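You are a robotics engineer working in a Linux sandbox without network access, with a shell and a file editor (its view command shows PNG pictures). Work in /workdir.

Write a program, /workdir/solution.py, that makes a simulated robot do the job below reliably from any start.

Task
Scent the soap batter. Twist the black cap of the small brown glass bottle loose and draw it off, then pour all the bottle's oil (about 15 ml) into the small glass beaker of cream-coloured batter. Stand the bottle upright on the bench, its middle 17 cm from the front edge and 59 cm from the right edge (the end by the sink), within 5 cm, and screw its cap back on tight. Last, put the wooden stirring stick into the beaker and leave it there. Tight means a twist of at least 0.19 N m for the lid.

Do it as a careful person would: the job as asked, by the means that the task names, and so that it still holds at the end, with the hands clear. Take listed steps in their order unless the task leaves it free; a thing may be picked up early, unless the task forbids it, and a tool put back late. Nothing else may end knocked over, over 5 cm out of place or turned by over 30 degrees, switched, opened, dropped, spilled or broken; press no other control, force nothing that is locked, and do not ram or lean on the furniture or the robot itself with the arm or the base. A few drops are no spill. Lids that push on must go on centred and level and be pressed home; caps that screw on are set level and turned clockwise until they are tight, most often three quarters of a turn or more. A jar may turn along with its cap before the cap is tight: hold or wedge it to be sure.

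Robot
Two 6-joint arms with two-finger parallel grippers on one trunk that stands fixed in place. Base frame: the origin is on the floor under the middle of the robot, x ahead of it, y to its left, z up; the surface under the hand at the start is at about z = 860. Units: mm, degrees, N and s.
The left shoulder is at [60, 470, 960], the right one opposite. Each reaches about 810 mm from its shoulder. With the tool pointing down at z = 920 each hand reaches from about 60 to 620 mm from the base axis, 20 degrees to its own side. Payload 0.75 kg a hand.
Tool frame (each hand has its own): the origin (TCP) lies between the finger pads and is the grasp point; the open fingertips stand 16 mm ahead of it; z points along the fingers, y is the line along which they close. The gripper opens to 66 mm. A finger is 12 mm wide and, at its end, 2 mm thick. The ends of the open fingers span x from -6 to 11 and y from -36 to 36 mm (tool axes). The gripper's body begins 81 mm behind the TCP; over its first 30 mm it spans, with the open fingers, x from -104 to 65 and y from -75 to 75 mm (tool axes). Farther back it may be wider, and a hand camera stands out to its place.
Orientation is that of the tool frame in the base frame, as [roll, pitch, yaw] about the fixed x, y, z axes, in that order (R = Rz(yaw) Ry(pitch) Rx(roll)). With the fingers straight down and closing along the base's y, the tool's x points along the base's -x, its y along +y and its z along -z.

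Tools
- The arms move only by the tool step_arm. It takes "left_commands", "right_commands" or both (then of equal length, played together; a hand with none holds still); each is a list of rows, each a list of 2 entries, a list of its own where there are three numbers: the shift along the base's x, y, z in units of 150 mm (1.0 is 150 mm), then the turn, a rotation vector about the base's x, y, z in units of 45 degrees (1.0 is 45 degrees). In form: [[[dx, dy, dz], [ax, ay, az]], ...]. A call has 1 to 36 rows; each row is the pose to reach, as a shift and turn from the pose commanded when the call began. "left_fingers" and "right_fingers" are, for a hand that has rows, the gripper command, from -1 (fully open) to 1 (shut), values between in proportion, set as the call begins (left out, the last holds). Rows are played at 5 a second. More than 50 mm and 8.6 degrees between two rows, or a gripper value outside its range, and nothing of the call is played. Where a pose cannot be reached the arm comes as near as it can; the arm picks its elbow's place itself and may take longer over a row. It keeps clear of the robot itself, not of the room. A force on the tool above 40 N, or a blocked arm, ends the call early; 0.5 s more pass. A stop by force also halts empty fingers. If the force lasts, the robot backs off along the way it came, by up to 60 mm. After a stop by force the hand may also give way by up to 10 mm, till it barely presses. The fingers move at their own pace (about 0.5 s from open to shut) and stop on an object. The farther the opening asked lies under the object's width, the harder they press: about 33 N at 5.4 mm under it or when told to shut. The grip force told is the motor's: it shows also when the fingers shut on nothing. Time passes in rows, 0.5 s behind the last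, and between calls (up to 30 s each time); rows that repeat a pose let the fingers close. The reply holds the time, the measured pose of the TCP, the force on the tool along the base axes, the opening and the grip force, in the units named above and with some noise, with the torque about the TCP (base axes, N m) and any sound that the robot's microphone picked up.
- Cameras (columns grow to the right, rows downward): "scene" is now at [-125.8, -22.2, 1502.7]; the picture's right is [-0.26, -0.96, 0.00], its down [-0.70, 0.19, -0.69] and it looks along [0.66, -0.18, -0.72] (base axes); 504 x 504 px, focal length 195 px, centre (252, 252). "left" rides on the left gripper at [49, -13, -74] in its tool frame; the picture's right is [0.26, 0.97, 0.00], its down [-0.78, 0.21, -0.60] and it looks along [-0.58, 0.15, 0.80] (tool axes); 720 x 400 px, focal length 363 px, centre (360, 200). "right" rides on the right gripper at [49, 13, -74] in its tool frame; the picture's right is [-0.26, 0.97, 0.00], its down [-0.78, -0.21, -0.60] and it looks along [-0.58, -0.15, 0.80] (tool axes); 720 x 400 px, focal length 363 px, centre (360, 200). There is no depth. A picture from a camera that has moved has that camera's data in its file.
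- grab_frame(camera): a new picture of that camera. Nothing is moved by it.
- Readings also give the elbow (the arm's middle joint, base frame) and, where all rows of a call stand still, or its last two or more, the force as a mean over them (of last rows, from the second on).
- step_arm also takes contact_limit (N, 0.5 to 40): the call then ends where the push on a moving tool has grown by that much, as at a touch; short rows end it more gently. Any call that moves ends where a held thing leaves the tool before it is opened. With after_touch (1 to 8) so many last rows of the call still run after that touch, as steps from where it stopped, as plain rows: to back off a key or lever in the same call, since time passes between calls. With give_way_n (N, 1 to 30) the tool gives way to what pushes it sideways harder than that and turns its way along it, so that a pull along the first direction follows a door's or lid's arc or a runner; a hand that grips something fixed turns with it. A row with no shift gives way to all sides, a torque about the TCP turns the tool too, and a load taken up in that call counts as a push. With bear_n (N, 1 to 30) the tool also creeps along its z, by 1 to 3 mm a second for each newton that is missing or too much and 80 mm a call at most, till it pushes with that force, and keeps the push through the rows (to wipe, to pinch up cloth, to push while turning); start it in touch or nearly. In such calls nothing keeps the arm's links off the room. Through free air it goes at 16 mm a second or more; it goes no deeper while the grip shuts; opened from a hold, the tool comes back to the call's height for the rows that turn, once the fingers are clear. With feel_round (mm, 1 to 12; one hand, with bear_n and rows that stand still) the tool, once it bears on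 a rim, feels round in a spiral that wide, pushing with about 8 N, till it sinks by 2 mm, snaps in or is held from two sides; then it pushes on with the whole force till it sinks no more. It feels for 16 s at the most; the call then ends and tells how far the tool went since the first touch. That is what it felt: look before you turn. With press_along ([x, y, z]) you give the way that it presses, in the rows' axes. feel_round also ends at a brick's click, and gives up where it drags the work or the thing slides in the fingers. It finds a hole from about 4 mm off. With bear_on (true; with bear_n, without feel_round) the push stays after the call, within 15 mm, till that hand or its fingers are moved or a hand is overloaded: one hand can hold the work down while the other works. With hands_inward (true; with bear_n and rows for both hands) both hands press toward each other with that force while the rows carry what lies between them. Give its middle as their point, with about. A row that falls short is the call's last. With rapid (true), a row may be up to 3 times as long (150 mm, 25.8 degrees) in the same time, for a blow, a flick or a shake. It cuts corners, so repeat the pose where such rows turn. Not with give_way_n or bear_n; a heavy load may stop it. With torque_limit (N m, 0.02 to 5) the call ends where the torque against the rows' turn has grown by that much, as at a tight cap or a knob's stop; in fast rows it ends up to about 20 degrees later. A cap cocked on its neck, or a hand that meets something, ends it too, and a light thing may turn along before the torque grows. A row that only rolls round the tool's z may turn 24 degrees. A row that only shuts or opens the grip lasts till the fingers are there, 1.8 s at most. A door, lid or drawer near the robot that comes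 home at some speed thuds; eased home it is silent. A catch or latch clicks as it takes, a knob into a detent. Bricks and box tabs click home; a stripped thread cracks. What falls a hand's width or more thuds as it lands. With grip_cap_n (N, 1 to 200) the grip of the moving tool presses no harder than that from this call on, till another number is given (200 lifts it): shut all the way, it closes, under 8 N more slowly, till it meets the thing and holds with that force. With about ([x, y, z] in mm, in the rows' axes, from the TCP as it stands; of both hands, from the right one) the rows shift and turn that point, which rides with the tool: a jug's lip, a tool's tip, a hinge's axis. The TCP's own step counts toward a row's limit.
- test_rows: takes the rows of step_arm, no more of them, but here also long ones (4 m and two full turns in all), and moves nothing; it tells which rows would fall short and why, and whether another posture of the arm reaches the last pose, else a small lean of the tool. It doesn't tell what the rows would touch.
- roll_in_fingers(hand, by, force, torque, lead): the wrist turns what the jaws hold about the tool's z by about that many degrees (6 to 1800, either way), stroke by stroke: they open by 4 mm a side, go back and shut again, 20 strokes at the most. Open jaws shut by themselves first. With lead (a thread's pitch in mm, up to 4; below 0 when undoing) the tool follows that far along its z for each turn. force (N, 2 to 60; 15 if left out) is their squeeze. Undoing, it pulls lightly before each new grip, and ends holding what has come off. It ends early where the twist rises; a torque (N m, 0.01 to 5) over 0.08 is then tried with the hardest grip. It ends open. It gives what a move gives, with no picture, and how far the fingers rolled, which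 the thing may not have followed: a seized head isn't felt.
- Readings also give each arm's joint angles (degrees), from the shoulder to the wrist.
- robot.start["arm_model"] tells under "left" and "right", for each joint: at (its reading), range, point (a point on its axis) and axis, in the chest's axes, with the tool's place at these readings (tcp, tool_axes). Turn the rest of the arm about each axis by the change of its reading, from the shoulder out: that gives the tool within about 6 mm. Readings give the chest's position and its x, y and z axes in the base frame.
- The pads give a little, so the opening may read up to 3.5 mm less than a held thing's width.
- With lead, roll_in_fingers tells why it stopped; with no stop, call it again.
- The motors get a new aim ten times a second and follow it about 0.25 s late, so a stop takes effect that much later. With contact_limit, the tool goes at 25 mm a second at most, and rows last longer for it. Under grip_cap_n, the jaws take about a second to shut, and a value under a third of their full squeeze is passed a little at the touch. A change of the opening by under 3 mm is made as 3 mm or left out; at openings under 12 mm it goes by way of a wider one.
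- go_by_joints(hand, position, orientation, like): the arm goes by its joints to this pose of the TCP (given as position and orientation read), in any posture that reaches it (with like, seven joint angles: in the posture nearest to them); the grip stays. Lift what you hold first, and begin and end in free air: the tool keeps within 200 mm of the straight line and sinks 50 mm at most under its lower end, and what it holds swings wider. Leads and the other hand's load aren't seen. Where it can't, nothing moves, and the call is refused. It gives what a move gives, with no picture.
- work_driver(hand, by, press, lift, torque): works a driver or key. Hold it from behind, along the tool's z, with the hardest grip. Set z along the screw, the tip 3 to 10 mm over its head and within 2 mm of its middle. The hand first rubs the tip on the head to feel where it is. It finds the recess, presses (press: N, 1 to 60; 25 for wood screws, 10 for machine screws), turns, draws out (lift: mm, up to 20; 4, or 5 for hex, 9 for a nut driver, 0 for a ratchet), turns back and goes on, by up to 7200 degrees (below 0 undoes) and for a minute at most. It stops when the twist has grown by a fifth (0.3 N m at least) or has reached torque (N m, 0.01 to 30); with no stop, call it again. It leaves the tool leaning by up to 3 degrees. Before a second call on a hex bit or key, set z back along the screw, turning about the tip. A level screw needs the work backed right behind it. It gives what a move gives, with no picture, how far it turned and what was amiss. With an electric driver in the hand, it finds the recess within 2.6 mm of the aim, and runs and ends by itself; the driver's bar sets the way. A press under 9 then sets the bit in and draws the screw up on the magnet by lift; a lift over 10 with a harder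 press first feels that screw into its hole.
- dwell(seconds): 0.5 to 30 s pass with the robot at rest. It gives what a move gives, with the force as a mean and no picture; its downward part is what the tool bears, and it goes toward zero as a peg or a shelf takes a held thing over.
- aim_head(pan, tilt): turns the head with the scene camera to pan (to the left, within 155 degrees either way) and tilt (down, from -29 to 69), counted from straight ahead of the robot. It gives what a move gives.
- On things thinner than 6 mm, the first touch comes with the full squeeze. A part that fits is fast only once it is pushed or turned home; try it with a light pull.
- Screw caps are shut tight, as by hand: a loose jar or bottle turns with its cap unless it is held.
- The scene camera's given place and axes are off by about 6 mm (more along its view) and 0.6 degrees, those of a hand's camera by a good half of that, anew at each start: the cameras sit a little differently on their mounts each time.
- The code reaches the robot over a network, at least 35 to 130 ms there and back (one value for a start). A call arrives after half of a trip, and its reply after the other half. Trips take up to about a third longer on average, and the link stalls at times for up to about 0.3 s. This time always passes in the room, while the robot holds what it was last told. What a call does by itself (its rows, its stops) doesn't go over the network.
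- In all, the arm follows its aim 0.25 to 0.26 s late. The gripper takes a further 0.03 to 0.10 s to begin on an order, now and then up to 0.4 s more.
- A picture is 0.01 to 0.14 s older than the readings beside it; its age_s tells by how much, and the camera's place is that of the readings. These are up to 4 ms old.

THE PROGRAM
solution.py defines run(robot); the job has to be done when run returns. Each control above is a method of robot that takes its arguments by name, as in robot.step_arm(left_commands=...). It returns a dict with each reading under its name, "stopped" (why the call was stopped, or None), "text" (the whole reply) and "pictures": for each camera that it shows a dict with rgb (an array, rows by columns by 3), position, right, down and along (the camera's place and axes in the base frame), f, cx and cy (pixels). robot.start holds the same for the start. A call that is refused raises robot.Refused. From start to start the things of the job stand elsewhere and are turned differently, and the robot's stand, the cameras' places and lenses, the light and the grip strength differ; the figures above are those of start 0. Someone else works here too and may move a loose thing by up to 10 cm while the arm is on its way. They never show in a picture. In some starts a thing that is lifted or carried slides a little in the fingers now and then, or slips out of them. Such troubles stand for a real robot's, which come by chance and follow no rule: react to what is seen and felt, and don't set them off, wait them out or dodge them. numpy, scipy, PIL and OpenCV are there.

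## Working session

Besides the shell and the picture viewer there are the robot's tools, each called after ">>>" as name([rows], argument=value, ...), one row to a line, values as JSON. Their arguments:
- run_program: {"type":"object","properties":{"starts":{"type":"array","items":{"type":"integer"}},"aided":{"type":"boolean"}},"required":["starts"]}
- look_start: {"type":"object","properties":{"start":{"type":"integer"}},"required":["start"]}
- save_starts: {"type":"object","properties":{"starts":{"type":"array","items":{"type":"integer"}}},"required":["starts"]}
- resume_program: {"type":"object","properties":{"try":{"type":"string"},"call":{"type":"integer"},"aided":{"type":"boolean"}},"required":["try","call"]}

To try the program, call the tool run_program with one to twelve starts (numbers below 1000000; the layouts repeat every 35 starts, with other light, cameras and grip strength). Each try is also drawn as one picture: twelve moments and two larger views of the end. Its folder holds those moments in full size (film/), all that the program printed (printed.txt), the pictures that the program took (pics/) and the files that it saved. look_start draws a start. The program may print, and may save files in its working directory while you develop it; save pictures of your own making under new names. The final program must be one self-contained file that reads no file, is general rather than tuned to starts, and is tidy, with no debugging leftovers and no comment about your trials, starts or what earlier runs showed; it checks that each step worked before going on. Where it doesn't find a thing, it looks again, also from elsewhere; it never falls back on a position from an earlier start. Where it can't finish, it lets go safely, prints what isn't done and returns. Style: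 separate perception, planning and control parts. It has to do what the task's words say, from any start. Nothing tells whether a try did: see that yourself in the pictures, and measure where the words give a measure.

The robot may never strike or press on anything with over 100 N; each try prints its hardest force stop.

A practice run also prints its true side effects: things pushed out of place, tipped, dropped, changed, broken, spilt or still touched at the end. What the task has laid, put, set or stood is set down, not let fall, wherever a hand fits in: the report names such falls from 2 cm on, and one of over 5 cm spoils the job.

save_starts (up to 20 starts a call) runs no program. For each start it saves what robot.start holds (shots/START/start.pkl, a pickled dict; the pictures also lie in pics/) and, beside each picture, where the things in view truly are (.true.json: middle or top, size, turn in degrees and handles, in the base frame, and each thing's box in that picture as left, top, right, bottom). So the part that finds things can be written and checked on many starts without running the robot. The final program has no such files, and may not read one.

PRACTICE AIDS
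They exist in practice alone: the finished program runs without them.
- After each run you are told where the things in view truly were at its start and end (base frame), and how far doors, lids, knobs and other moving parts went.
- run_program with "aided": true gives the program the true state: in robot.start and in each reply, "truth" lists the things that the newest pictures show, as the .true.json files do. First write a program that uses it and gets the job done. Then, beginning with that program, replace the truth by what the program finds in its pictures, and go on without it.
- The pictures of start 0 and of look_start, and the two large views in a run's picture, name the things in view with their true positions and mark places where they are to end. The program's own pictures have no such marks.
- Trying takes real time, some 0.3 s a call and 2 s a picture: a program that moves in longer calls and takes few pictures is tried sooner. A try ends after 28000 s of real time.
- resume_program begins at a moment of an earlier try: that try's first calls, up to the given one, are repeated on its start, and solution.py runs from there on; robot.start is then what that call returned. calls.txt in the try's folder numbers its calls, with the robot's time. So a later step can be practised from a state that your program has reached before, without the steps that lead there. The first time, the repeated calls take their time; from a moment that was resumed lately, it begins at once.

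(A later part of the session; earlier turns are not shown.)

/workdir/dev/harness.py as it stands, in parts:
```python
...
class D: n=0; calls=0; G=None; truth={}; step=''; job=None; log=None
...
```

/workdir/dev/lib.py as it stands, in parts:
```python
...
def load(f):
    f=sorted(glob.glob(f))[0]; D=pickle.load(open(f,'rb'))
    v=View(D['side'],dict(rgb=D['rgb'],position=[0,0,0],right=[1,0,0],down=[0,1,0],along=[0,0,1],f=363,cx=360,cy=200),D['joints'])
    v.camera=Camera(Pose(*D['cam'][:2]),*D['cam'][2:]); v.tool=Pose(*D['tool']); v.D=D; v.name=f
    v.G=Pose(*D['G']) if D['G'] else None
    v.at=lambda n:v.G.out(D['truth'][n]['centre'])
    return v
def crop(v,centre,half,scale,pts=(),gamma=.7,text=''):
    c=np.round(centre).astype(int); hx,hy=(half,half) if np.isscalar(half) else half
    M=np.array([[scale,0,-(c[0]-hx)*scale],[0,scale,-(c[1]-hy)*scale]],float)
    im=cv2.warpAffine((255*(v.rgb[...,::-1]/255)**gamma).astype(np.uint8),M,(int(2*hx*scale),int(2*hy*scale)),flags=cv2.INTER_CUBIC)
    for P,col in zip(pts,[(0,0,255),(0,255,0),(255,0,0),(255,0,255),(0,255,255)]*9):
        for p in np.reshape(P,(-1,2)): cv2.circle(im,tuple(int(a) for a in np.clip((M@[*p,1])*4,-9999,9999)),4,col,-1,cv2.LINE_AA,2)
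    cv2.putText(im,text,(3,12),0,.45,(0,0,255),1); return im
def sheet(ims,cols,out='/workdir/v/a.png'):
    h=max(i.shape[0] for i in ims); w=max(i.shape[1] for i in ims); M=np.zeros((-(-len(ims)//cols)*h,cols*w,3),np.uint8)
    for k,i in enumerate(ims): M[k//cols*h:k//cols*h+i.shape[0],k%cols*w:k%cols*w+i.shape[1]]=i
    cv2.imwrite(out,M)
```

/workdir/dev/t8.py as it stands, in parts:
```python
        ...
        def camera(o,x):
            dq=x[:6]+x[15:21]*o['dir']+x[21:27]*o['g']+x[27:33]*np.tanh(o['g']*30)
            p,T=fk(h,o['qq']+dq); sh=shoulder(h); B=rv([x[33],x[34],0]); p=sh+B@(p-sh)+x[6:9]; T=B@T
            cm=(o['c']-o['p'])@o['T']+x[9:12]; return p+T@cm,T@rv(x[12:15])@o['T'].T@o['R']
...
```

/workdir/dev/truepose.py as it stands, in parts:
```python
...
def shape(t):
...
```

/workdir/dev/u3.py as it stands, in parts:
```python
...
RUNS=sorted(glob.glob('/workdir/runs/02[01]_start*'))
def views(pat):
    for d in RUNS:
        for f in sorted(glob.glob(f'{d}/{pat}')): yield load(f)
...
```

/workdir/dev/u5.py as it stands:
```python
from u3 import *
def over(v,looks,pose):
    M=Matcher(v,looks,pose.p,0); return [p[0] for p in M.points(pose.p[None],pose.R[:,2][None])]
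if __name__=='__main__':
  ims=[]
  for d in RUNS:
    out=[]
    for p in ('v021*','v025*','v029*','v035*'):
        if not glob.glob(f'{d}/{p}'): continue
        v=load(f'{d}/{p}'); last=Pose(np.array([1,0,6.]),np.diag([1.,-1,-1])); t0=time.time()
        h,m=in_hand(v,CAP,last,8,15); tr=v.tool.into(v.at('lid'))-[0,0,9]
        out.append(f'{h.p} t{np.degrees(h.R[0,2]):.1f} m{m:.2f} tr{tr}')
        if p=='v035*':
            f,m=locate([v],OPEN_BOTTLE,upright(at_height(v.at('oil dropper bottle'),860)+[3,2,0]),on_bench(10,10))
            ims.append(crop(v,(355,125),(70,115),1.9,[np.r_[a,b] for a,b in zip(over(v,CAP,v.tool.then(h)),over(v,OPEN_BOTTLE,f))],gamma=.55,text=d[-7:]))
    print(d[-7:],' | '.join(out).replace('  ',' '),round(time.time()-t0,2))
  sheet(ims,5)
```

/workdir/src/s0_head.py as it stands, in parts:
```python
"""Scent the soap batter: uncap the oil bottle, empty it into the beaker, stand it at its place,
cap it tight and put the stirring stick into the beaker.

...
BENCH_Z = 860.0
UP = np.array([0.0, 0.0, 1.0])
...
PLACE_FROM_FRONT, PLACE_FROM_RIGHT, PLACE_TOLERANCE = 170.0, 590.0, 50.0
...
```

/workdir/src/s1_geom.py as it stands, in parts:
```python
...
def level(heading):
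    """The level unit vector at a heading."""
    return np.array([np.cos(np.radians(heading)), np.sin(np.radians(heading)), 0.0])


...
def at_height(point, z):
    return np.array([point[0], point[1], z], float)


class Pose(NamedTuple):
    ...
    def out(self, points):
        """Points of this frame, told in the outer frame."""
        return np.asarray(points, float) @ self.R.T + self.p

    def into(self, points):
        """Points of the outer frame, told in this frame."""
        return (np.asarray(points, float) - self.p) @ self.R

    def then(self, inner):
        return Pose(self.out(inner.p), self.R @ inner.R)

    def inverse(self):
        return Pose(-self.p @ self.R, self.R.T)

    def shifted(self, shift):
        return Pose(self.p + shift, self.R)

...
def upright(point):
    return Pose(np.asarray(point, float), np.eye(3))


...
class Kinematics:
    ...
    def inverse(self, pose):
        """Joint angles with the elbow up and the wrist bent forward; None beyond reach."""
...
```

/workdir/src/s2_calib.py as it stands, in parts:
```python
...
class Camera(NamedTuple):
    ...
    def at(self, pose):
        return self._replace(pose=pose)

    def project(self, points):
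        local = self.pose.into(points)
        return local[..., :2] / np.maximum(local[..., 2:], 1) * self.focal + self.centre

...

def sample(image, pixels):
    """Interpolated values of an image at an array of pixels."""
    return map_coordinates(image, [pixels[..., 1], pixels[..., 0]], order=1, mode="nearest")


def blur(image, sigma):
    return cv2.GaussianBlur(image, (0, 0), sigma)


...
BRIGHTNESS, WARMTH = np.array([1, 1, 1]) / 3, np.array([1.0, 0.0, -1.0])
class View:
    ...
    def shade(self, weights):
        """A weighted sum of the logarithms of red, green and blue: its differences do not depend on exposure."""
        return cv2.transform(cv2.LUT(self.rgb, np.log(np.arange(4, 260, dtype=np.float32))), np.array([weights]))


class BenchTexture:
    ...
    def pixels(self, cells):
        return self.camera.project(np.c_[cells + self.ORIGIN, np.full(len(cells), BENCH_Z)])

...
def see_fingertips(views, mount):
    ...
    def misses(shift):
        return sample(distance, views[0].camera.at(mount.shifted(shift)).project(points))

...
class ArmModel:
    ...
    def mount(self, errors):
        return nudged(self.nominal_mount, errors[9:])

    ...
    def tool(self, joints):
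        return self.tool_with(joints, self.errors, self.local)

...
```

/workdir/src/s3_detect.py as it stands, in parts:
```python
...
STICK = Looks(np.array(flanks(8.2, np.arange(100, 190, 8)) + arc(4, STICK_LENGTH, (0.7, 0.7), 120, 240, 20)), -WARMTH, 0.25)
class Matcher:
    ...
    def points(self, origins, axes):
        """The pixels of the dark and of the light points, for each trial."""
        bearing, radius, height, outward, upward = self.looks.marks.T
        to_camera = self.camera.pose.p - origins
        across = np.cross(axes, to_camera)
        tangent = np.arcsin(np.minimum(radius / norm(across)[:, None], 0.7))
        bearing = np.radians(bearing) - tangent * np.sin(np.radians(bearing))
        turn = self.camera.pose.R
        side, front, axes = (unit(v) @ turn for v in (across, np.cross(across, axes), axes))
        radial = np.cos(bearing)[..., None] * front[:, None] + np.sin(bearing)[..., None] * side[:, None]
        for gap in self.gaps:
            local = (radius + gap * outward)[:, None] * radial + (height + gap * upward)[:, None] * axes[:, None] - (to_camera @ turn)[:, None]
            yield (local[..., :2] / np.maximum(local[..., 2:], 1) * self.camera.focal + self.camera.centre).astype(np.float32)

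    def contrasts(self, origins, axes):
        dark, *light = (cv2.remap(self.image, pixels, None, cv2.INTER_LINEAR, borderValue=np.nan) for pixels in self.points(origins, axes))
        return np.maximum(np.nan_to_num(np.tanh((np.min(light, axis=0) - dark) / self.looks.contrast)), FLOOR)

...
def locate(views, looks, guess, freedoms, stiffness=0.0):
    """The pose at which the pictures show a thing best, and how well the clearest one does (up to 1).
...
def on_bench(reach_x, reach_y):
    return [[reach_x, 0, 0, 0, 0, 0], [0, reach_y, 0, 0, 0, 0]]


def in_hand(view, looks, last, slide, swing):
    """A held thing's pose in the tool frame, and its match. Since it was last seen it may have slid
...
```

```bash
cd /workdir; sed -i 's/^FLOOR = 0\n//; /^FLOOR = 0$/d; s/, FLOOR)$/, -0.3)/' src/s3_detect.py; cd dev; cat > u11.py <<'E'
from u5 import *
def leaning(reach_x,reach_y,deg,h=130):
    a=np.radians(deg); return on_bench(reach_x,reach_y)+[[-h*a,0,0,a,0,0],[0,-h*a,0,0,a,0]]
ims=[]
for d in RUNS:
    fs=sorted(glob.glob(f'{d}/v*put_stick*'))
    if len(fs)<10: continue
    vs=[load(f) for f in fs]; f=vs[0].at('stirring stick')-95*UP; out=[]
    t0=time.time(); p,m=locate(vs[:2],STICK,upright([680,-200,864]),on_bench(150,300)); out.append(f'{p.p-f} {m:.2f} {time.time()-t0:.1f}s')
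    p,m=locate(vs[:2],STICK,upright(f+[10,10,0]),leaning(30,30,25),.05); out.append(f'{p.out(165*UP)-f-165*UP} {p.R[:2,2]*57} {m:.2f}')
    for v in vs[2:4]:
        q,m=locate([v],STICK,upright(f),on_bench(10,10)); out.append(f'{(q.p-f)[:2]} {m:.2f}')
    last=vs[3].tool.inverse().then(upright(f))
    for v in vs[4:8]:
        h,m=in_hand(v,STICK,last,8,12); out.append(f'{h.out(95*UP)-v.tool.into(v.at("stirring stick"))} {m:.2f}')
    if len(ims)<8:
        ims+=[crop(vs[1],(380,120),(90,120),1.8,over(vs[1],STICK,p)),crop(vs[3],(380,160),(120,160),1.35,over(vs[3],STICK,q))]
        v=vs[6]; h,m=in_hand(v,STICK,last,8,12); ims+=[crop(v,(380,200),(150,200),1.08,over(v,STICK,v.tool.then(h)))]
        v=vs[7]; h,m=in_hand(v,STICK,last,8,12); ims+=[crop(v,(380,200),(150,200),1.08,over(v,STICK,v.tool.then(h)))]
    print(d[-7:],' | '.join(out).replace('  ',' '))
sheet(ims,4)
E
python3 u11.py && echo ok
```

```text
start14 [-0.  0.5 0. ] 0.80 0.5s | [-0.4 0.6 -0.4] [-3.8 -0.1] 0.86 | [-0.8 0.9] 0.87 | [-1.2 0.8] 0.80 | [-0.5 -0.4 -3.6] 0.86 | [-0.2 -1.6 2.5] 0.92 | [-1.2 -1.2 6.9] 0.91 | [-1.5 -0.9 3.6] 0.91
_start3 [-0.7 -0.3 0. ] 0.80 0.5s | [-1.6 -0.4 -0.7] [-5. -0.8] 0.82 | [-0.  0.8] 0.88 | [-2.2 0.2] 0.77 | [-7.2 0.4 -5.2] 0.88 | [-2.3 0.9 1. ] 0.86 | [-1.5 0.8 3.4] 0.90 | [-1.6 0.3 3.4] 0.76
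_start6 [-2.1 -1.8 0. ] 0.79 0.4s | [-2.3 -2.1 -0.1] [-2.3 -0.6] 0.83 | [-5.3 -1.8] 0.81 | [-3.6 -1.4] 0.65 | [-2.5 1.2 -3. ] 0.76 | [0.5 1.8 3.7] 0.78 | [-0.1 -0.2 5.2] 0.95 | [-0.8 1.4 5. ] 0.90
_start2 [-0.8 -1.1 0. ] 0.83 0.4s | [-1.3 -1.3 -0.2] [-2.6 -0.6] 0.86 | [ 1.3 -0.3] 0.84 | [-0.1 0. ] 0.74 | [ 0.1 -0.6 3.2] 0.79 | [ 0.2 -0.8 0.4] 0.86 | [ 0.3 -0.1 3.8] 0.93 | [-0.5 -0.1 6.5] 0.81
_start4 [0.4 0.3 0. ] 0.82 0.4s | [ 0.4 0.4 -0.1] [2.3 0.1] 0.88 | [-8.4 0.4] 0.81 | [-1.2 0.8] 0.77 | [-2.5 -0.3 -2.2] 0.81 | [ 0. -0.6 3.6] 0.76 | [-5.5 0.1 -3. ] 0.91 | [ 0.2 -0.6 5.5] 0.69
_start5 [0.5 1.1 0. ] 0.85 0.4s | [ 0.5 0.9 -0.1] [ 1.6 -0.5] 0.89 | [-1.8 2. ] 0.86 | [4.8 1.9] 0.80 | [-2. -1.5 4.7] 0.80 | [ 2.2 -2.5 0.6] 0.87 | [-1.7 -2.3 3.4] 0.89 | [-2.2 -2.2 2.3] 0.91
_start8 [-1.9 -1.3 0. ] 0.82 0.4s | [-1.5 -1.5 -0.4] [-3.7 -0.2] 0.81 | [ 2.1 -1.2] 0.85 | [ 2.6 -0.7] 0.73 | [-2.4 0.6 -1. ] 0.77 | [-1.1 1.1 5.9] 0.86 | [-0.7 0.2 3.7] 0.86 | [-2.6 0.  5.9] 0.72
_start9 [-0.4 -2.5 0. ] 0.83 0.4s | [-1.3 -2.6 -0.5] [-4.6 -0.3] 0.80 | [ 4.3 -2. ] 0.88 | [ 4.6 -1.5] 0.81 | [ 0.2 0.9 -2.1] 0.77 | [1.7 0.9 5.9] 0.87 | [0.8 1.1 2.9] 0.95 | [0.4 0.6 2.6] 0.84
ok
```

View /workdir/v/a.png

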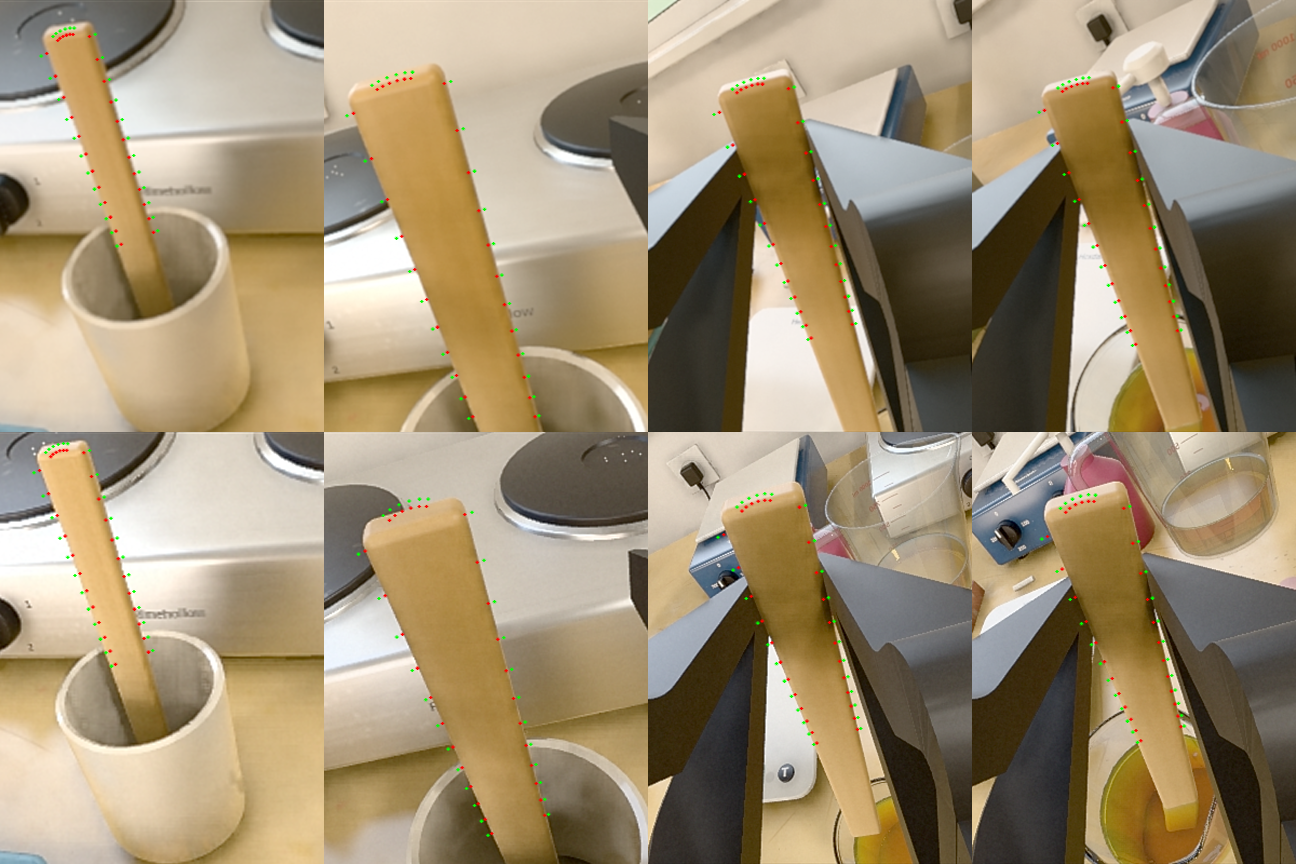

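```bash
cd /workdir; cat >> src/s3_detect.py <<'E'
def find_edge(views, headings, distances, along):
    """A straight edge of the bench top: the heading that leads onto the bench, and the edge's distance
    from the base that way. None if too little of it is seen."""
    inward, sideways = (np.array([level(heading + turn) for heading in headings])[:, None, None] for turn in (0, 90))
    line = distances[:, None, None] * inward + along[:, None] * sideways + BENCH_Z * UP
    seen = np.zeros(line.shape[:3])
    for view in views:
        image = blur(view.shade(BRIGHTNESS + WARMTH), 1)
        on, off = (sample(image, view.camera.project(line + step * inward), np.nan) for step in (4, -4))
        seen += np.nan_to_num(np.tanh((on - off) / 0.4))
    lengths = np.tanh(seen).sum(2) * (along[1] - along[0])
    i, j = np.unravel_index(lengths.argmax(), lengths.shape)
    print(lengths.max().round(), np.sort(lengths[:,np.abs(distances-distances[j])>25].ravel())[-1].round(), end=' ')
    return (headings[i], distances[j]) if lengths[i, j] > 150 else None


def find_place(views):
    """The bottle's place, measured from the bench's front and right edges."""
    front = find_edge(views, np.arange(-10, 10.5, 1), np.arange(100, 400, 3), np.arange(-450, 450, 12))
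    right = front and find_edge(views, [front[0] + 90], np.arange(-750, -300, 3), -front[1] - np.arange(10, 450, 6)[::-1])
    if right is None:
        return None
    return (front[1] + PLACE_FROM_FRONT) * level(front[0]) + (right[1] + PLACE_FROM_RIGHT) * level(right[0]) + BENCH_Z * UP


E
python3 - <<'E'
p='/workdir/src/s2_calib.py'; s=open(p).read()
a=s.index('def sample(image'); b=s.index('def blur(')
s=s[:a]+'''def sample(image, pixels, outside):
    """Interpolated values of an image at an array of pixels."""
    flat = pixels.reshape(-1, *pixels.shape[-2:]).astype(np.float32)
    return cv2.remap(image, flat, None, cv2.INTER_LINEAR, borderValue=outside).reshape(pixels.shape[:-1])


'''+s[b:]
s=s.replace("        return sample(distance, views[0].camera.at(mount.shifted(shift)).project(points))","        pixels = views[0].camera.at(mount.shifted(shift)).project(points)\n        return map_coordinates(distance, pixels.T[::-1], order=1, mode=\"nearest\")")
open(p,'w').write(s)
p='/workdir/src/s3_detect.py'; s=open(p).read()
s=s.replace("(cv2.remap(self.image, pixels, None, cv2.INTER_LINEAR, borderValue=np.nan) for","(sample(self.image, pixels, np.nan) for")
s=s.replace("            yield (local[..., :2] / np.maximum(local[..., 2:], 1) * self.camera.focal + self.camera.centre).astype(np.float32)","            yield local[..., :2] / np.maximum(local[..., 2:], 1) * self.camera.focal + self.camera.centre")
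open(p,'w').write(s)
E
cd dev; cat > u12.py <<'E'
from u5 import *
for d in RUNS:
    vs=[load(f) for f in sorted(glob.glob(f'{d}/v*look_round*'))]; v=vs[-1]; t0=time.time()
    st=np.array(v.D['truth']['stirring stick']['centre']); p=find_place(vs)
    print(d[-7:],p is not None and p-v.G.out(at_height(st+[-340,360,0],860)),round(time.time()-t0,1))
E
python3 u12.py
```

```text
831.0 673.0 434.0 105.0 start14 [-7.8 -8.6  0. ] 0.6
769.0 327.0 426.0 152.0 _start3 [-8.4 -7.5  0. ] 0.4
718.0 411.0 434.0 138.0 _start6 [-13.2 -10.6   0. ] 0.4
818.0 313.0 431.0 114.0 _start1 [-9.1 -5.   0. ] 0.4
844.0 309.0 417.0 94.0 start10 [-11.8  -6.4   0. ] 0.4
773.0 278.0 423.0 121.0 _start2 [ -9.9 -10.3   0. ] 0.4
833.0 336.0 422.0 161.0 _start4 [-10.4  -7.9   0. ] 0.5
806.0 305.0 413.0 158.0 _start5 [-7.3 -8.5  0. ] 0.4
837.0 346.0 419.0 89.0 _start7 [-7.6 -7.7  0. ] 0.3
862.0 306.0 427.0 118.0 _start8 [-11.5 -11.3   0. ] 0.5
791.0 308.0 433.0 118.0 _start9 [-10.7  -8.9   0. ] 0.4
```

```bash
cd /workdir && wc -l src/*.py dev/*.py | tail -40 && cat src/s0_head.py src/s1_geom.py
```

```text
    22 dev/e4.py
    81 dev/harness.py
    26 dev/kin.py
    22 dev/lib.py
    18 dev/mm.py
     7 dev/stubs.py
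    19 dev/t1.py
    11 dev/t10.py
     6 dev/t11.py
    16 dev/t12.py
    21 dev/t2.py
     7 dev/t3.py
    14 dev/t4.py
    34 dev/t5.py
    15 dev/t6.py
    31 dev/t7.py
    26 dev/t8.py
    20 dev/t9.py
    49 dev/truepose.py
     6 dev/u1.py
    12 dev/u10.py
    21 dev/u11.py
     5 dev/u12.py
    12 dev/u2.py
    28 dev/u3.py
    15 dev/u4.py
    17 dev/u5.py
    15 dev/u6.py
    12 dev/u7.py
     8 dev/u8.py
    18 dev/u9.py
    16 dev/x1.py
    10 dev/x2.py
    16 dev/x3.py
    15 dev/x4.py
    22 dev/x5.py
    19 dev/x6.py
    21 dev/x7.py
     8 dev/x8.py
  2268 total
"""Scent the soap batter: uncap the oil bottle, empty it into the beaker, stand it at its place,
cap it tight and put the stirring stick into the beaker.

Parts: geometry, perception, planning, control, and the job that joins them.
Units are mm, degrees, N and s; places are in the robot's base frame.
"""
from typing import NamedTuple

import cv2
import numpy as np
from scipy.ndimage import map_coordinates, maximum_filter1d, uniform_filter1d
from scipy.optimize import least_squares
from scipy.spatial.transform import Rotation
from scipy.stats import qmc

BENCH_Z = 860.0
UP = np.array([0.0, 0.0, 1.0])

BOTTLE_HEIGHT, BOTTLE_RADIUS = 80.0, 16.0
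CAP_HEIGHT, CAP_RADIUS = 18.0, 12.0
CAP_TOP_TIGHT, CAP_TOP_LOOSE = 83.0, 87.0       # over the bottle's foot
THREAD_PITCH = 4.0
BEAKER_HEIGHT, BEAKER_RADIUS, BEAKER_FLOOR = 95.0, 35.0, 4.0
STICK_LENGTH, STICK_WIDTH, STICK_THICKNESS = 190.0, 16.0, 7.0
POT_HEIGHT, POT_FLOOR = 90.0, 4.0

PLACE_FROM_FRONT, PLACE_FROM_RIGHT, PLACE_TOLERANCE = 170.0, 590.0, 50.0
TIGHT_TWIST = 0.19


class Trouble(Exception):
    """A step did not work out."""


# ======================================================================== geometry

def rotation(vector):
    return cv2.Rodrigues(np.radians(np.asarray(vector, float)))[0]


def rotation_vector(matrix):
    return Rotation.from_matrix(matrix).as_rotvec(degrees=True)


def norm(vectors):
    return np.linalg.norm(vectors, axis=-1)


def unit(vectors):
    return vectors / np.maximum(norm(vectors), 1e-9)[..., None]


def level(heading):
    """The level unit vector at a heading."""
    return np.array([np.cos(np.radians(heading)), np.sin(np.radians(heading)), 0.0])


def heading_of(vector):
    return np.degrees(np.arctan2(vector[1], vector[0]))


def angle_between(a, b):
    return np.degrees(np.arccos(np.clip(unit(a) @ unit(b), -1, 1)))


def turn_between(a, b):
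    """The shortest rotation vector that takes direction a to direction b."""
    return unit(np.cross(a, b)) * angle_between(a, b)


def wrap(angles):
    return (angles + 180) % 360 - 180


def at_height(point, z):
    return np.array([point[0], point[1], z], float)


class Pose(NamedTuple):
    p: np.ndarray
    R: np.ndarray

    def out(self, points):
        """Points of this frame, told in the outer frame."""
        return np.asarray(points, float) @ self.R.T + self.p

    def into(self, points):
        """Points of the outer frame, told in this frame."""
        return (np.asarray(points, float) - self.p) @ self.R

    def then(self, inner):
        return Pose(self.out(inner.p), self.R @ inner.R)

    def inverse(self):
        return Pose(-self.p @ self.R, self.R.T)

    def shifted(self, shift):
        return Pose(self.p + shift, self.R)

    def turned(self, vector, about):
        turn = rotation(vector)
        return Pose(about + turn @ (self.p - about), turn @ self.R)

    def step_to(self, other):
        """Shift and rotation vector that lead to the other pose."""
        return other.p - self.p, rotation_vector(other.R @ self.R.T)

    def towards(self, other, share):
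        shift, turn = self.step_to(other)
        return Pose(self.p + share * shift, rotation(share * turn) @ self.R)


def upright(point):
    return Pose(np.asarray(point, float), np.eye(3))


def box(xs, ys, zs):
    return np.array([[x, y, z] for x in xs for y in ys for z in zs], float)


def hand_points(opening):
    """Points on the outside of a hand, in its tool frame: fingers, rail, camera, bracket, wrist."""
    sides = np.array([-1, 1])
    return np.concatenate([
        box([-2, 10], sides * (opening / 2 + 3), [16]), box([-10, 24], sides * (opening / 2 + 17), [-35]),
        box([-14, 26], sides * (opening / 2 + 27), [-60]), box([-18, 18], np.linspace(-75, 75, 5), [-81, -110]),
        box([57], [-23, 23], [-67]), box([65], [-23, 23], [-81]), box([-60, -102], [-30, 0, 30], [-95]),
        box([-111], [-30, 0, 30], [-117]), box([-35, 35], [-35, 35], [-150, -200])])


FULL_OPENING = 66.0
HAND = hand_points(FULL_OPENING)


def attitude(heading, pitch):
    """Tool axes: fingers at a heading and pitched down, closing level, hand camera on top."""
    z = np.cos(np.radians(pitch)) * level(heading) - np.sin(np.radians(pitch)) * UP
    y = level(heading - 90)
    return np.column_stack([np.cross(y, z), y, z])


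def placed(axes, tool_point, target):
    """The tool pose with these axes that has a point of the tool at the target."""
    return Pose(np.asarray(target, float) - axes @ np.asarray(tool_point, float), axes)


class Kinematics:
    """The six moving joints of one arm: waist, shoulder, elbow, forearm roll, wrist, tool roll."""

    UPPER, FORE, HAND = np.hypot(300, 60), 300.0, 200.0
    CRANK = np.degrees(np.arctan2(60, 300))
    FLANGE = np.array([[0, 0, 1], [0, 1, 0], [-1, 0, 0]], float)

    def __init__(self, side):
        self.sign = 1 if side == "right" else -1
        self.shoulder = np.array([60.0, -470.0 * self.sign, 960.0])

    def chain(self, q):
        """Elbow, wrist and tool pose."""
        waist = rotation([0, 0, self.sign * q[0]])
        elbow = self.shoulder + waist @ rotation([0, q[1] + self.CRANK, 0])[:, 2] * self.UPPER
        fore = waist @ rotation([0, q[1] + q[2] - 90, 0])
        wrist = elbow + fore[:, 0] * self.FORE
        hand = (fore @ rotation([self.sign * q[3], 0, 0]) @ rotation([0, q[4], 0])
                @ rotation([self.sign * q[5], 0, 0]))
        return elbow, wrist, Pose(wrist + hand[:, 0] * self.HAND, hand @ self.FLANGE)

    def forward(self, q):
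        return self.chain(q)[2]

    def inverse(self, pose):
        """Joint angles with the elbow up and the wrist bent forward; None beyond reach."""
        span = pose.p - pose.R[:, 2] * self.HAND - self.shoulder
        length = norm(span)
        if not 100 < length < self.UPPER + self.FORE:
            return None

        def corner(near, far):
            return np.degrees(np.arccos((near ** 2 + length ** 2 - far ** 2) / (2 * near * length)))

        heading, rise = heading_of(span), np.degrees(np.arcsin(span[2] / length))
        shoulder = 90 - rise - corner(self.UPPER, self.FORE) - self.CRANK
        dip = corner(self.FORE, self.UPPER) - rise
        m = (rotation([0, 0, heading]) @ rotation([0, dip, 0])).T @ pose.R @ self.FLANGE.T
        first, bend, last = np.degrees([np.arctan2(m[1, 0], -m[2, 0]), np.arccos(np.clip(m[0, 0], -1, 1)),
                                        np.arctan2(m[0, 1], m[0, 2])])
        return np.array([self.sign * heading, shoulder, dip + 90 - shoulder,
                         self.sign * first, bend, self.sign * last])
```

```bash
cd /workdir && cat src/s2_calib.py
```

```text
# ======================================================================== perception: cameras

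class Camera(NamedTuple):
    pose: Pose
    focal: float
    centre: np.ndarray

    @staticmethod
    def of(picture):
        axes = np.column_stack([picture["right"], picture["down"], picture["along"]])
        pose = Pose(np.array(picture["position"], float), Rotation.from_matrix(axes).as_matrix())
        return Camera(pose, picture["f"], np.array([picture["cx"], picture["cy"]]) - 0.5)

    def at(self, pose):
        return self._replace(pose=pose)

    def project(self, points):
        local = self.pose.into(points)
        return local[..., :2] / np.maximum(local[..., 2:], 1) * self.focal + self.centre

    def rays(self, pixels):
        flat = (np.asarray(pixels, float) - self.centre) / self.focal
        return np.concatenate([flat, np.ones_like(flat[..., :1])], -1) @ self.pose.R.T

    def on_level(self, pixels, z):
        rays = self.rays(pixels)
        return self.pose.p + rays * (z - self.pose.p[2]) / np.minimum(rays[..., 2:], -1e-3)


def sample(image, pixels, outside):
    """Interpolated values of an image at an array of pixels."""
    flat = pixels.reshape(-1, *pixels.shape[-2:]).astype(np.float32)
    return cv2.remap(image, flat, None, cv2.INTER_LINEAR, borderValue=outside).reshape(pixels.shape[:-1])


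def blur(image, sigma):
    return cv2.GaussianBlur(image, (0, 0), sigma)


def shrink(mask, margin):
    return cv2.erode(mask.astype(np.uint8), np.ones((2 * margin + 1,) * 2), borderValue=0) > 0


BRIGHTNESS, WARMTH = np.array([1, 1, 1]) / 3, np.array([1.0, 0.0, -1.0])


class View:
    """A hand camera's picture with the joint readings beside it."""

    def __init__(self, side, picture, joints):
        self.side, self.joints = side, joints
        self.rgb = np.asarray(picture["rgb"], np.uint8)
        self.camera = Camera.of(picture)
        self.tool = None
        self.ties = 0
        smooth = cv2.medianBlur(cv2.medianBlur(self.shade(BRIGHTNESS), 5), 5)
        bright = smooth > np.percentile(smooth, 75) - 0.6
        warm = blur(self.shade(WARMTH), 2) > 0.12
        even = cv2.morphologyEx(smooth, cv2.MORPH_GRADIENT, np.ones((3, 3))) < 0.07
        self.bare = shrink(bright & warm & even, 4)

    def shade(self, weights):
        """A weighted sum of the logarithms of red, green and blue: its differences do not depend on exposure."""
        return cv2.transform(cv2.LUT(self.rgb, np.log(np.arange(4, 260, dtype=np.float32))), np.array([weights]))


class BenchTexture:
    """The scratches and stains of the bench top, seen from above at 1 mm a cell."""

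    ORIGIN, SHAPE, PATCH = np.array([150.0, -560.0]), (620, 1060), 12

    def __init__(self, view):
        self.camera = camera = view.camera
        lens = np.array([[camera.focal, 0, camera.centre[0]], [0, camera.focal, camera.centre[1]], [0, 0, 1]])
        plane = np.column_stack([[0, 1, 0], [1, 0, 0], at_height(self.ORIGIN, BENCH_Z) - camera.pose.p])
        homography = lens @ camera.pose.R.T @ plane

        def from_above(image):
            return cv2.warpPerspective(image, homography, self.SHAPE[::-1], flags=cv2.INTER_LINEAR | cv2.WARP_INVERSE_MAP)

        rows, columns = np.ogrid[:self.SHAPE[0], :self.SHAPE[1]]
        ahead = homography[2, 0] * columns + homography[2, 1] * rows + homography[2, 2] > 40
        self.mask = ahead & (from_above(view.bare.astype(np.float32)) > 0.99)
        weight = self.mask.astype(np.float32)
        flat = from_above(blur(view.shade([0, 0.5, 0.5]), 0.7)) * weight
        fine, coarse = (blur(flat, s) / (blur(weight, s) + 1e-6) for s in (0.8, 4))
        self.detail = np.clip(128.5 + 2100 * (fine - coarse) * weight, 0, 255).astype(np.uint8)

    def pixels(self, cells):
        return self.camera.project(np.c_[cells + self.ORIGIN, np.full(len(cells), BENCH_Z)])

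    def match(self, other, reach):
        """Pixels of the two pictures that show the same marks, no more than reach mm apart."""
        half = self.PATCH
        common = shrink(self.mask, half - 2) & shrink(other.mask, half - 3)
        marks = cv2.goodFeaturesToTrack(self.detail, 150, 0.01, 9, mask=common.astype(np.uint8), blockSize=13)
        if marks is None:
            return None
        ours = np.pad(self.detail, half, constant_values=128).astype(np.float32) - 128
        theirs = np.pad(other.detail, half + reach, constant_values=128).astype(np.float32) - 128
        here, there = [], []
        for j, i in marks[:, 0].astype(int):
            size = 2 * half + 1
            score = cv2.matchTemplate(theirs[i:i + size + 2 * reach, j:j + size + 2 * reach],
                                      ours[i:i + size, j:j + size], cv2.TM_CCOEFF_NORMED)
            a, b = np.unravel_index(score.argmax(), score.shape)
            if score[a, b] > 0.55 and 0 < a < 2 * reach and 0 < b < 2 * reach:
                peak = [a + parabola_peak(score[a - 1:a + 2, b]), b + parabola_peak(score[a, b - 1:b + 2])]
                here.append([i, j])
                there.append(np.array([i, j]) + peak - reach)
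        if len(here) < 8:
            return None
        here, there = np.float32(here), np.float32(there)
        fit, agree = cv2.estimateAffine2D(here, there, ransacReprojThreshold=min(1 + reach / 12, 3), maxIters=4000)
        if fit is None or agree.sum() < 8 or np.abs(fit[:, :2] - np.eye(2)).max() > 0.25:
            return None
        agree = agree[:, 0] > 0
        return self.pixels(here[agree]), other.pixels(there[agree])


def parabola_peak(values):
    return 0.5 * (values[0] - values[2]) / min(values[0] - 2 * values[1] + values[2], -1e-9)


def slopes(function, x, step=1e-3):
    """The value of a vector function and its Jacobian."""
    value = function(x)
    return value, np.column_stack([(function(x + step * e) - value) / step for e in np.eye(len(x))])


def nudged(pose, change):
    return Pose(pose.p + change[:3], rotation(change[3:]) @ pose.R)


# Outlines of the open fingertips in the tool's x and z: the finger beside the camera, then the other.
FINGER_OUTLINES = ([(17.0, -5.4), (9.6, 15.3), (-1.3, 15.6), (-4.0, -1.5)],
                   [(15.0, -3.7), (8.6, 16.5), (-1.5, 16.5), (-5.1, -1.3)])
BETWEEN_TIPS = np.array([4.0, 0.0, 12.0])


def see_fingertips(views, mount):
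    """Where the point between the open fingertips lies in the frame of the hand's camera."""
    shades = [view.shade(BRIGHTNESS) for view in views]
    brightest = np.max([shade - np.percentile(shade, 75) for shade in shades], axis=0)
    dark = (blur(np.exp(brightest), 0.6) < 0.55).astype(np.uint8)
    distance = cv2.distanceTransform(1 - dark, cv2.DIST_L2, 5) - cv2.distanceTransform(dark, cv2.DIST_L2, 5)
    points = []
    for outline, y in zip(FINGER_OUTLINES, np.sign(mount.p[1]) * np.array([33, -33])):
        corners = np.insert(np.array(outline), 1, y, axis=1)
        points += [np.linspace(a, b, 12)[1:-1] for a, b in zip(corners, corners[1:])]
    points, distance = np.concatenate(points), blur(distance, 1)

    def misses(shift):
        pixels = views[0].camera.at(mount.shifted(shift)).project(points)
        return map_coordinates(distance, pixels.T[::-1], order=1, mode="nearest")

    fits = [least_squares(misses, start, loss="soft_l1") for start in np.r_[[np.zeros(3)], 5 * np.eye(3), -5 * np.eye(3)]]
    best = min(fits, key=lambda fit: fit.cost)
    if np.median(np.abs(best.fun)) > 1.5 or norm(best.x) > 20:
        return None
    return mount.shifted(best.x).into(BETWEEN_TIPS)


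class ArmModel:
    """Links an arm's readings to where its tool and camera truly are.

    errors: six joint offsets, a shift of the shoulder, a shift and a turn of the camera on its mount.
    local: further joint offsets (play and flex), as the arm's newest picture shows them.
    """

    SPREAD = np.array([0.8, 0.8, 0.8, 3, 2.5, 3, 5, 5, 5, 4, 4, 4, 0.4, 0.4, 0.4])
    LOCAL_SPREAD = np.array([0.06, 0.1, 0.12, 0.15, 0.15, 0.25])

    def __init__(self, side, nominal_mount):
        self.kinematics, self.nominal_mount = Kinematics(side), nominal_mount
        self.errors, self.local = np.zeros(15), np.zeros(6)
        self.fingertips = None

    def mount(self, errors):
        return nudged(self.nominal_mount, errors[9:])

    def tool_with(self, joints, errors, local):
        return self.kinematics.forward(joints + errors[:6] + local).shifted(errors[6:9])

    def tool(self, joints):
        return self.tool_with(joints, self.errors, self.local)

    def joints(self, pose):
        """The readings at which the tool is at a pose; None beyond reach."""
        q = self.kinematics.inverse(pose.shifted(-self.errors[6:9]))
        return None if q is None else q - self.errors[:6] - self.local


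class Survey:
    """Finds the errors of both arms from bench marks that their pictures have in common."""

    def __init__(self, models):
        self.models = models
        self.views, self.textures, self.locals, self.ties = [], [], [], []

    def add(self, view):
        """Takes a picture in, and gives it the true poses of its camera and tool."""
        self.views.append(view)
        self.locals.append(np.zeros(6))
        self._place_views()
        self.textures.append(BenchTexture(view))
        self._tie(len(self.views) - 1, (35, 4))
        self.models[view.side].local = self.locals[-1]
        return view

    def refine(self):
        """Matches all pictures anew, now that their poses are nearly known."""
        for index in range(1, len(self.views)):
            self._tie(index, (4,) if self.views[index].ties else (35, 4))

    def _tie(self, index, reaches):
        view = self.views[index]
        for reach in reaches:
            texture = self._texture(index)
            self.ties = [tie for tie in self.ties if tie[1] != index]
            for other in self._partners(index):
                pairs = self._texture(other).match(texture, reach)
                if pairs is not None:
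                    self.ties.append((other, index, *pairs))
            view.ties = sum(len(tie[2]) for tie in self.ties if tie[1] == index)
            self._adjust()

    def _texture(self, index):
        """A picture's bench texture, drawn anew if its camera has been placed elsewhere since."""
        shift, turn = self.textures[index].camera.pose.step_to(self.views[index].camera.pose)
        if norm(shift) + 5 * norm(turn) > 0.7:
            self.textures[index] = BenchTexture(self.views[index])
        return self.textures[index]

    def _partners(self, index):
        """The earlier pictures that share most of the bench with this one, some from either hand."""
        shared = [(texture.mask & self.textures[index].mask).sum() for texture in self.textures[:index]]
        ranked = [k for k in np.argsort(shared)[::-1] if shared[k] > 2500]
        return [k for side in self.models for k in [k for k in ranked if self.views[k].side == side][:2]]

    def _place_views(self):
        for view, local in zip(self.views, self.locals):
            model = self.models[view.side]
            view.tool = model.tool_with(view.joints, model.errors, local)
            view.camera = view.camera.at(view.tool.then(model.mount(model.errors)))

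    def _adjust(self):
        """Robust least squares over the errors of both arms and of each picture."""
        spread = np.r_[np.tile(ArmModel.SPREAD, 2), np.tile(ArmModel.LOCAL_SPREAD, len(self.views))]
        x = np.concatenate([model.errors for model in self.models.values()] + self.locals)
        for _ in range(5):
            misses, jacobian = self._linearise(x)
            step, weight = np.zeros(len(x)), np.ones(len(misses))
            for _ in range(4):
                weighted = jacobian.T * weight
                step = -np.linalg.solve(weighted @ jacobian + np.diag(spread ** -2.0), weighted @ misses + x / spread ** 2)
                weight = 1 / (1 + (misses + jacobian @ step) ** 2 / 2)
            x = x + step
            for k, model in enumerate(self.models.values()):
                model.errors = x[15 * k:15 * k + 15]
            self.locals = list(x[30:].reshape(-1, 6))
            self._place_views()
            if np.abs(step).max() < 0.7:
                break

    def _linearise(self, x):
        """The misses of all that was seen, in units of their noise, and their Jacobian."""
        arm_columns = {side: 15 * k + np.arange(15) for k, side in enumerate(self.models)}
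        moves = np.zeros((len(self.views), 6, len(x)))
        for k, view in enumerate(self.views):
            columns = np.r_[arm_columns[view.side], 30 + 6 * k + np.arange(6)]
            moves[k][:, columns] = self._camera_slopes(view, x[columns])
        parts = [(np.zeros(0), np.zeros((0, len(x))))]
        for a, b, pixels_a, pixels_b in self.ties:
            one, two = self.views[a].camera, self.views[b].camera

            def transfer(change):
                marks = one.at(nudged(one.pose, change[:6])).on_level(pixels_a, BENCH_Z)
                return (two.at(nudged(two.pose, change[6:])).project(marks) - pixels_b).ravel() / 0.5

            misses, jacobian = slopes(transfer, np.zeros(12))
            parts.append((misses, jacobian @ np.r_[moves[a], moves[b]]))
        for side, model in self.models.items():
            if model.fingertips is not None:
                misses, jacobian = slopes(lambda e: (model.mount(e).into(BETWEEN_TIPS) - model.fingertips) / 0.3, model.errors)
                parts.append((misses, jacobian @ np.eye(len(x))[arm_columns[side]]))
        return [np.concatenate(part) for part in zip(*parts)]

    def _camera_slopes(self, view, x):
        model = self.models[view.side]

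        def offset(y):
            pose = model.tool_with(view.joints, y[:15], y[15:]).then(model.mount(y[:15]))
            turn = pose.R @ view.camera.pose.R.T
            return np.r_[pose.p, np.degrees([turn[2, 1], turn[0, 2], turn[1, 0]])]

        return slopes(offset, x)[1]
```

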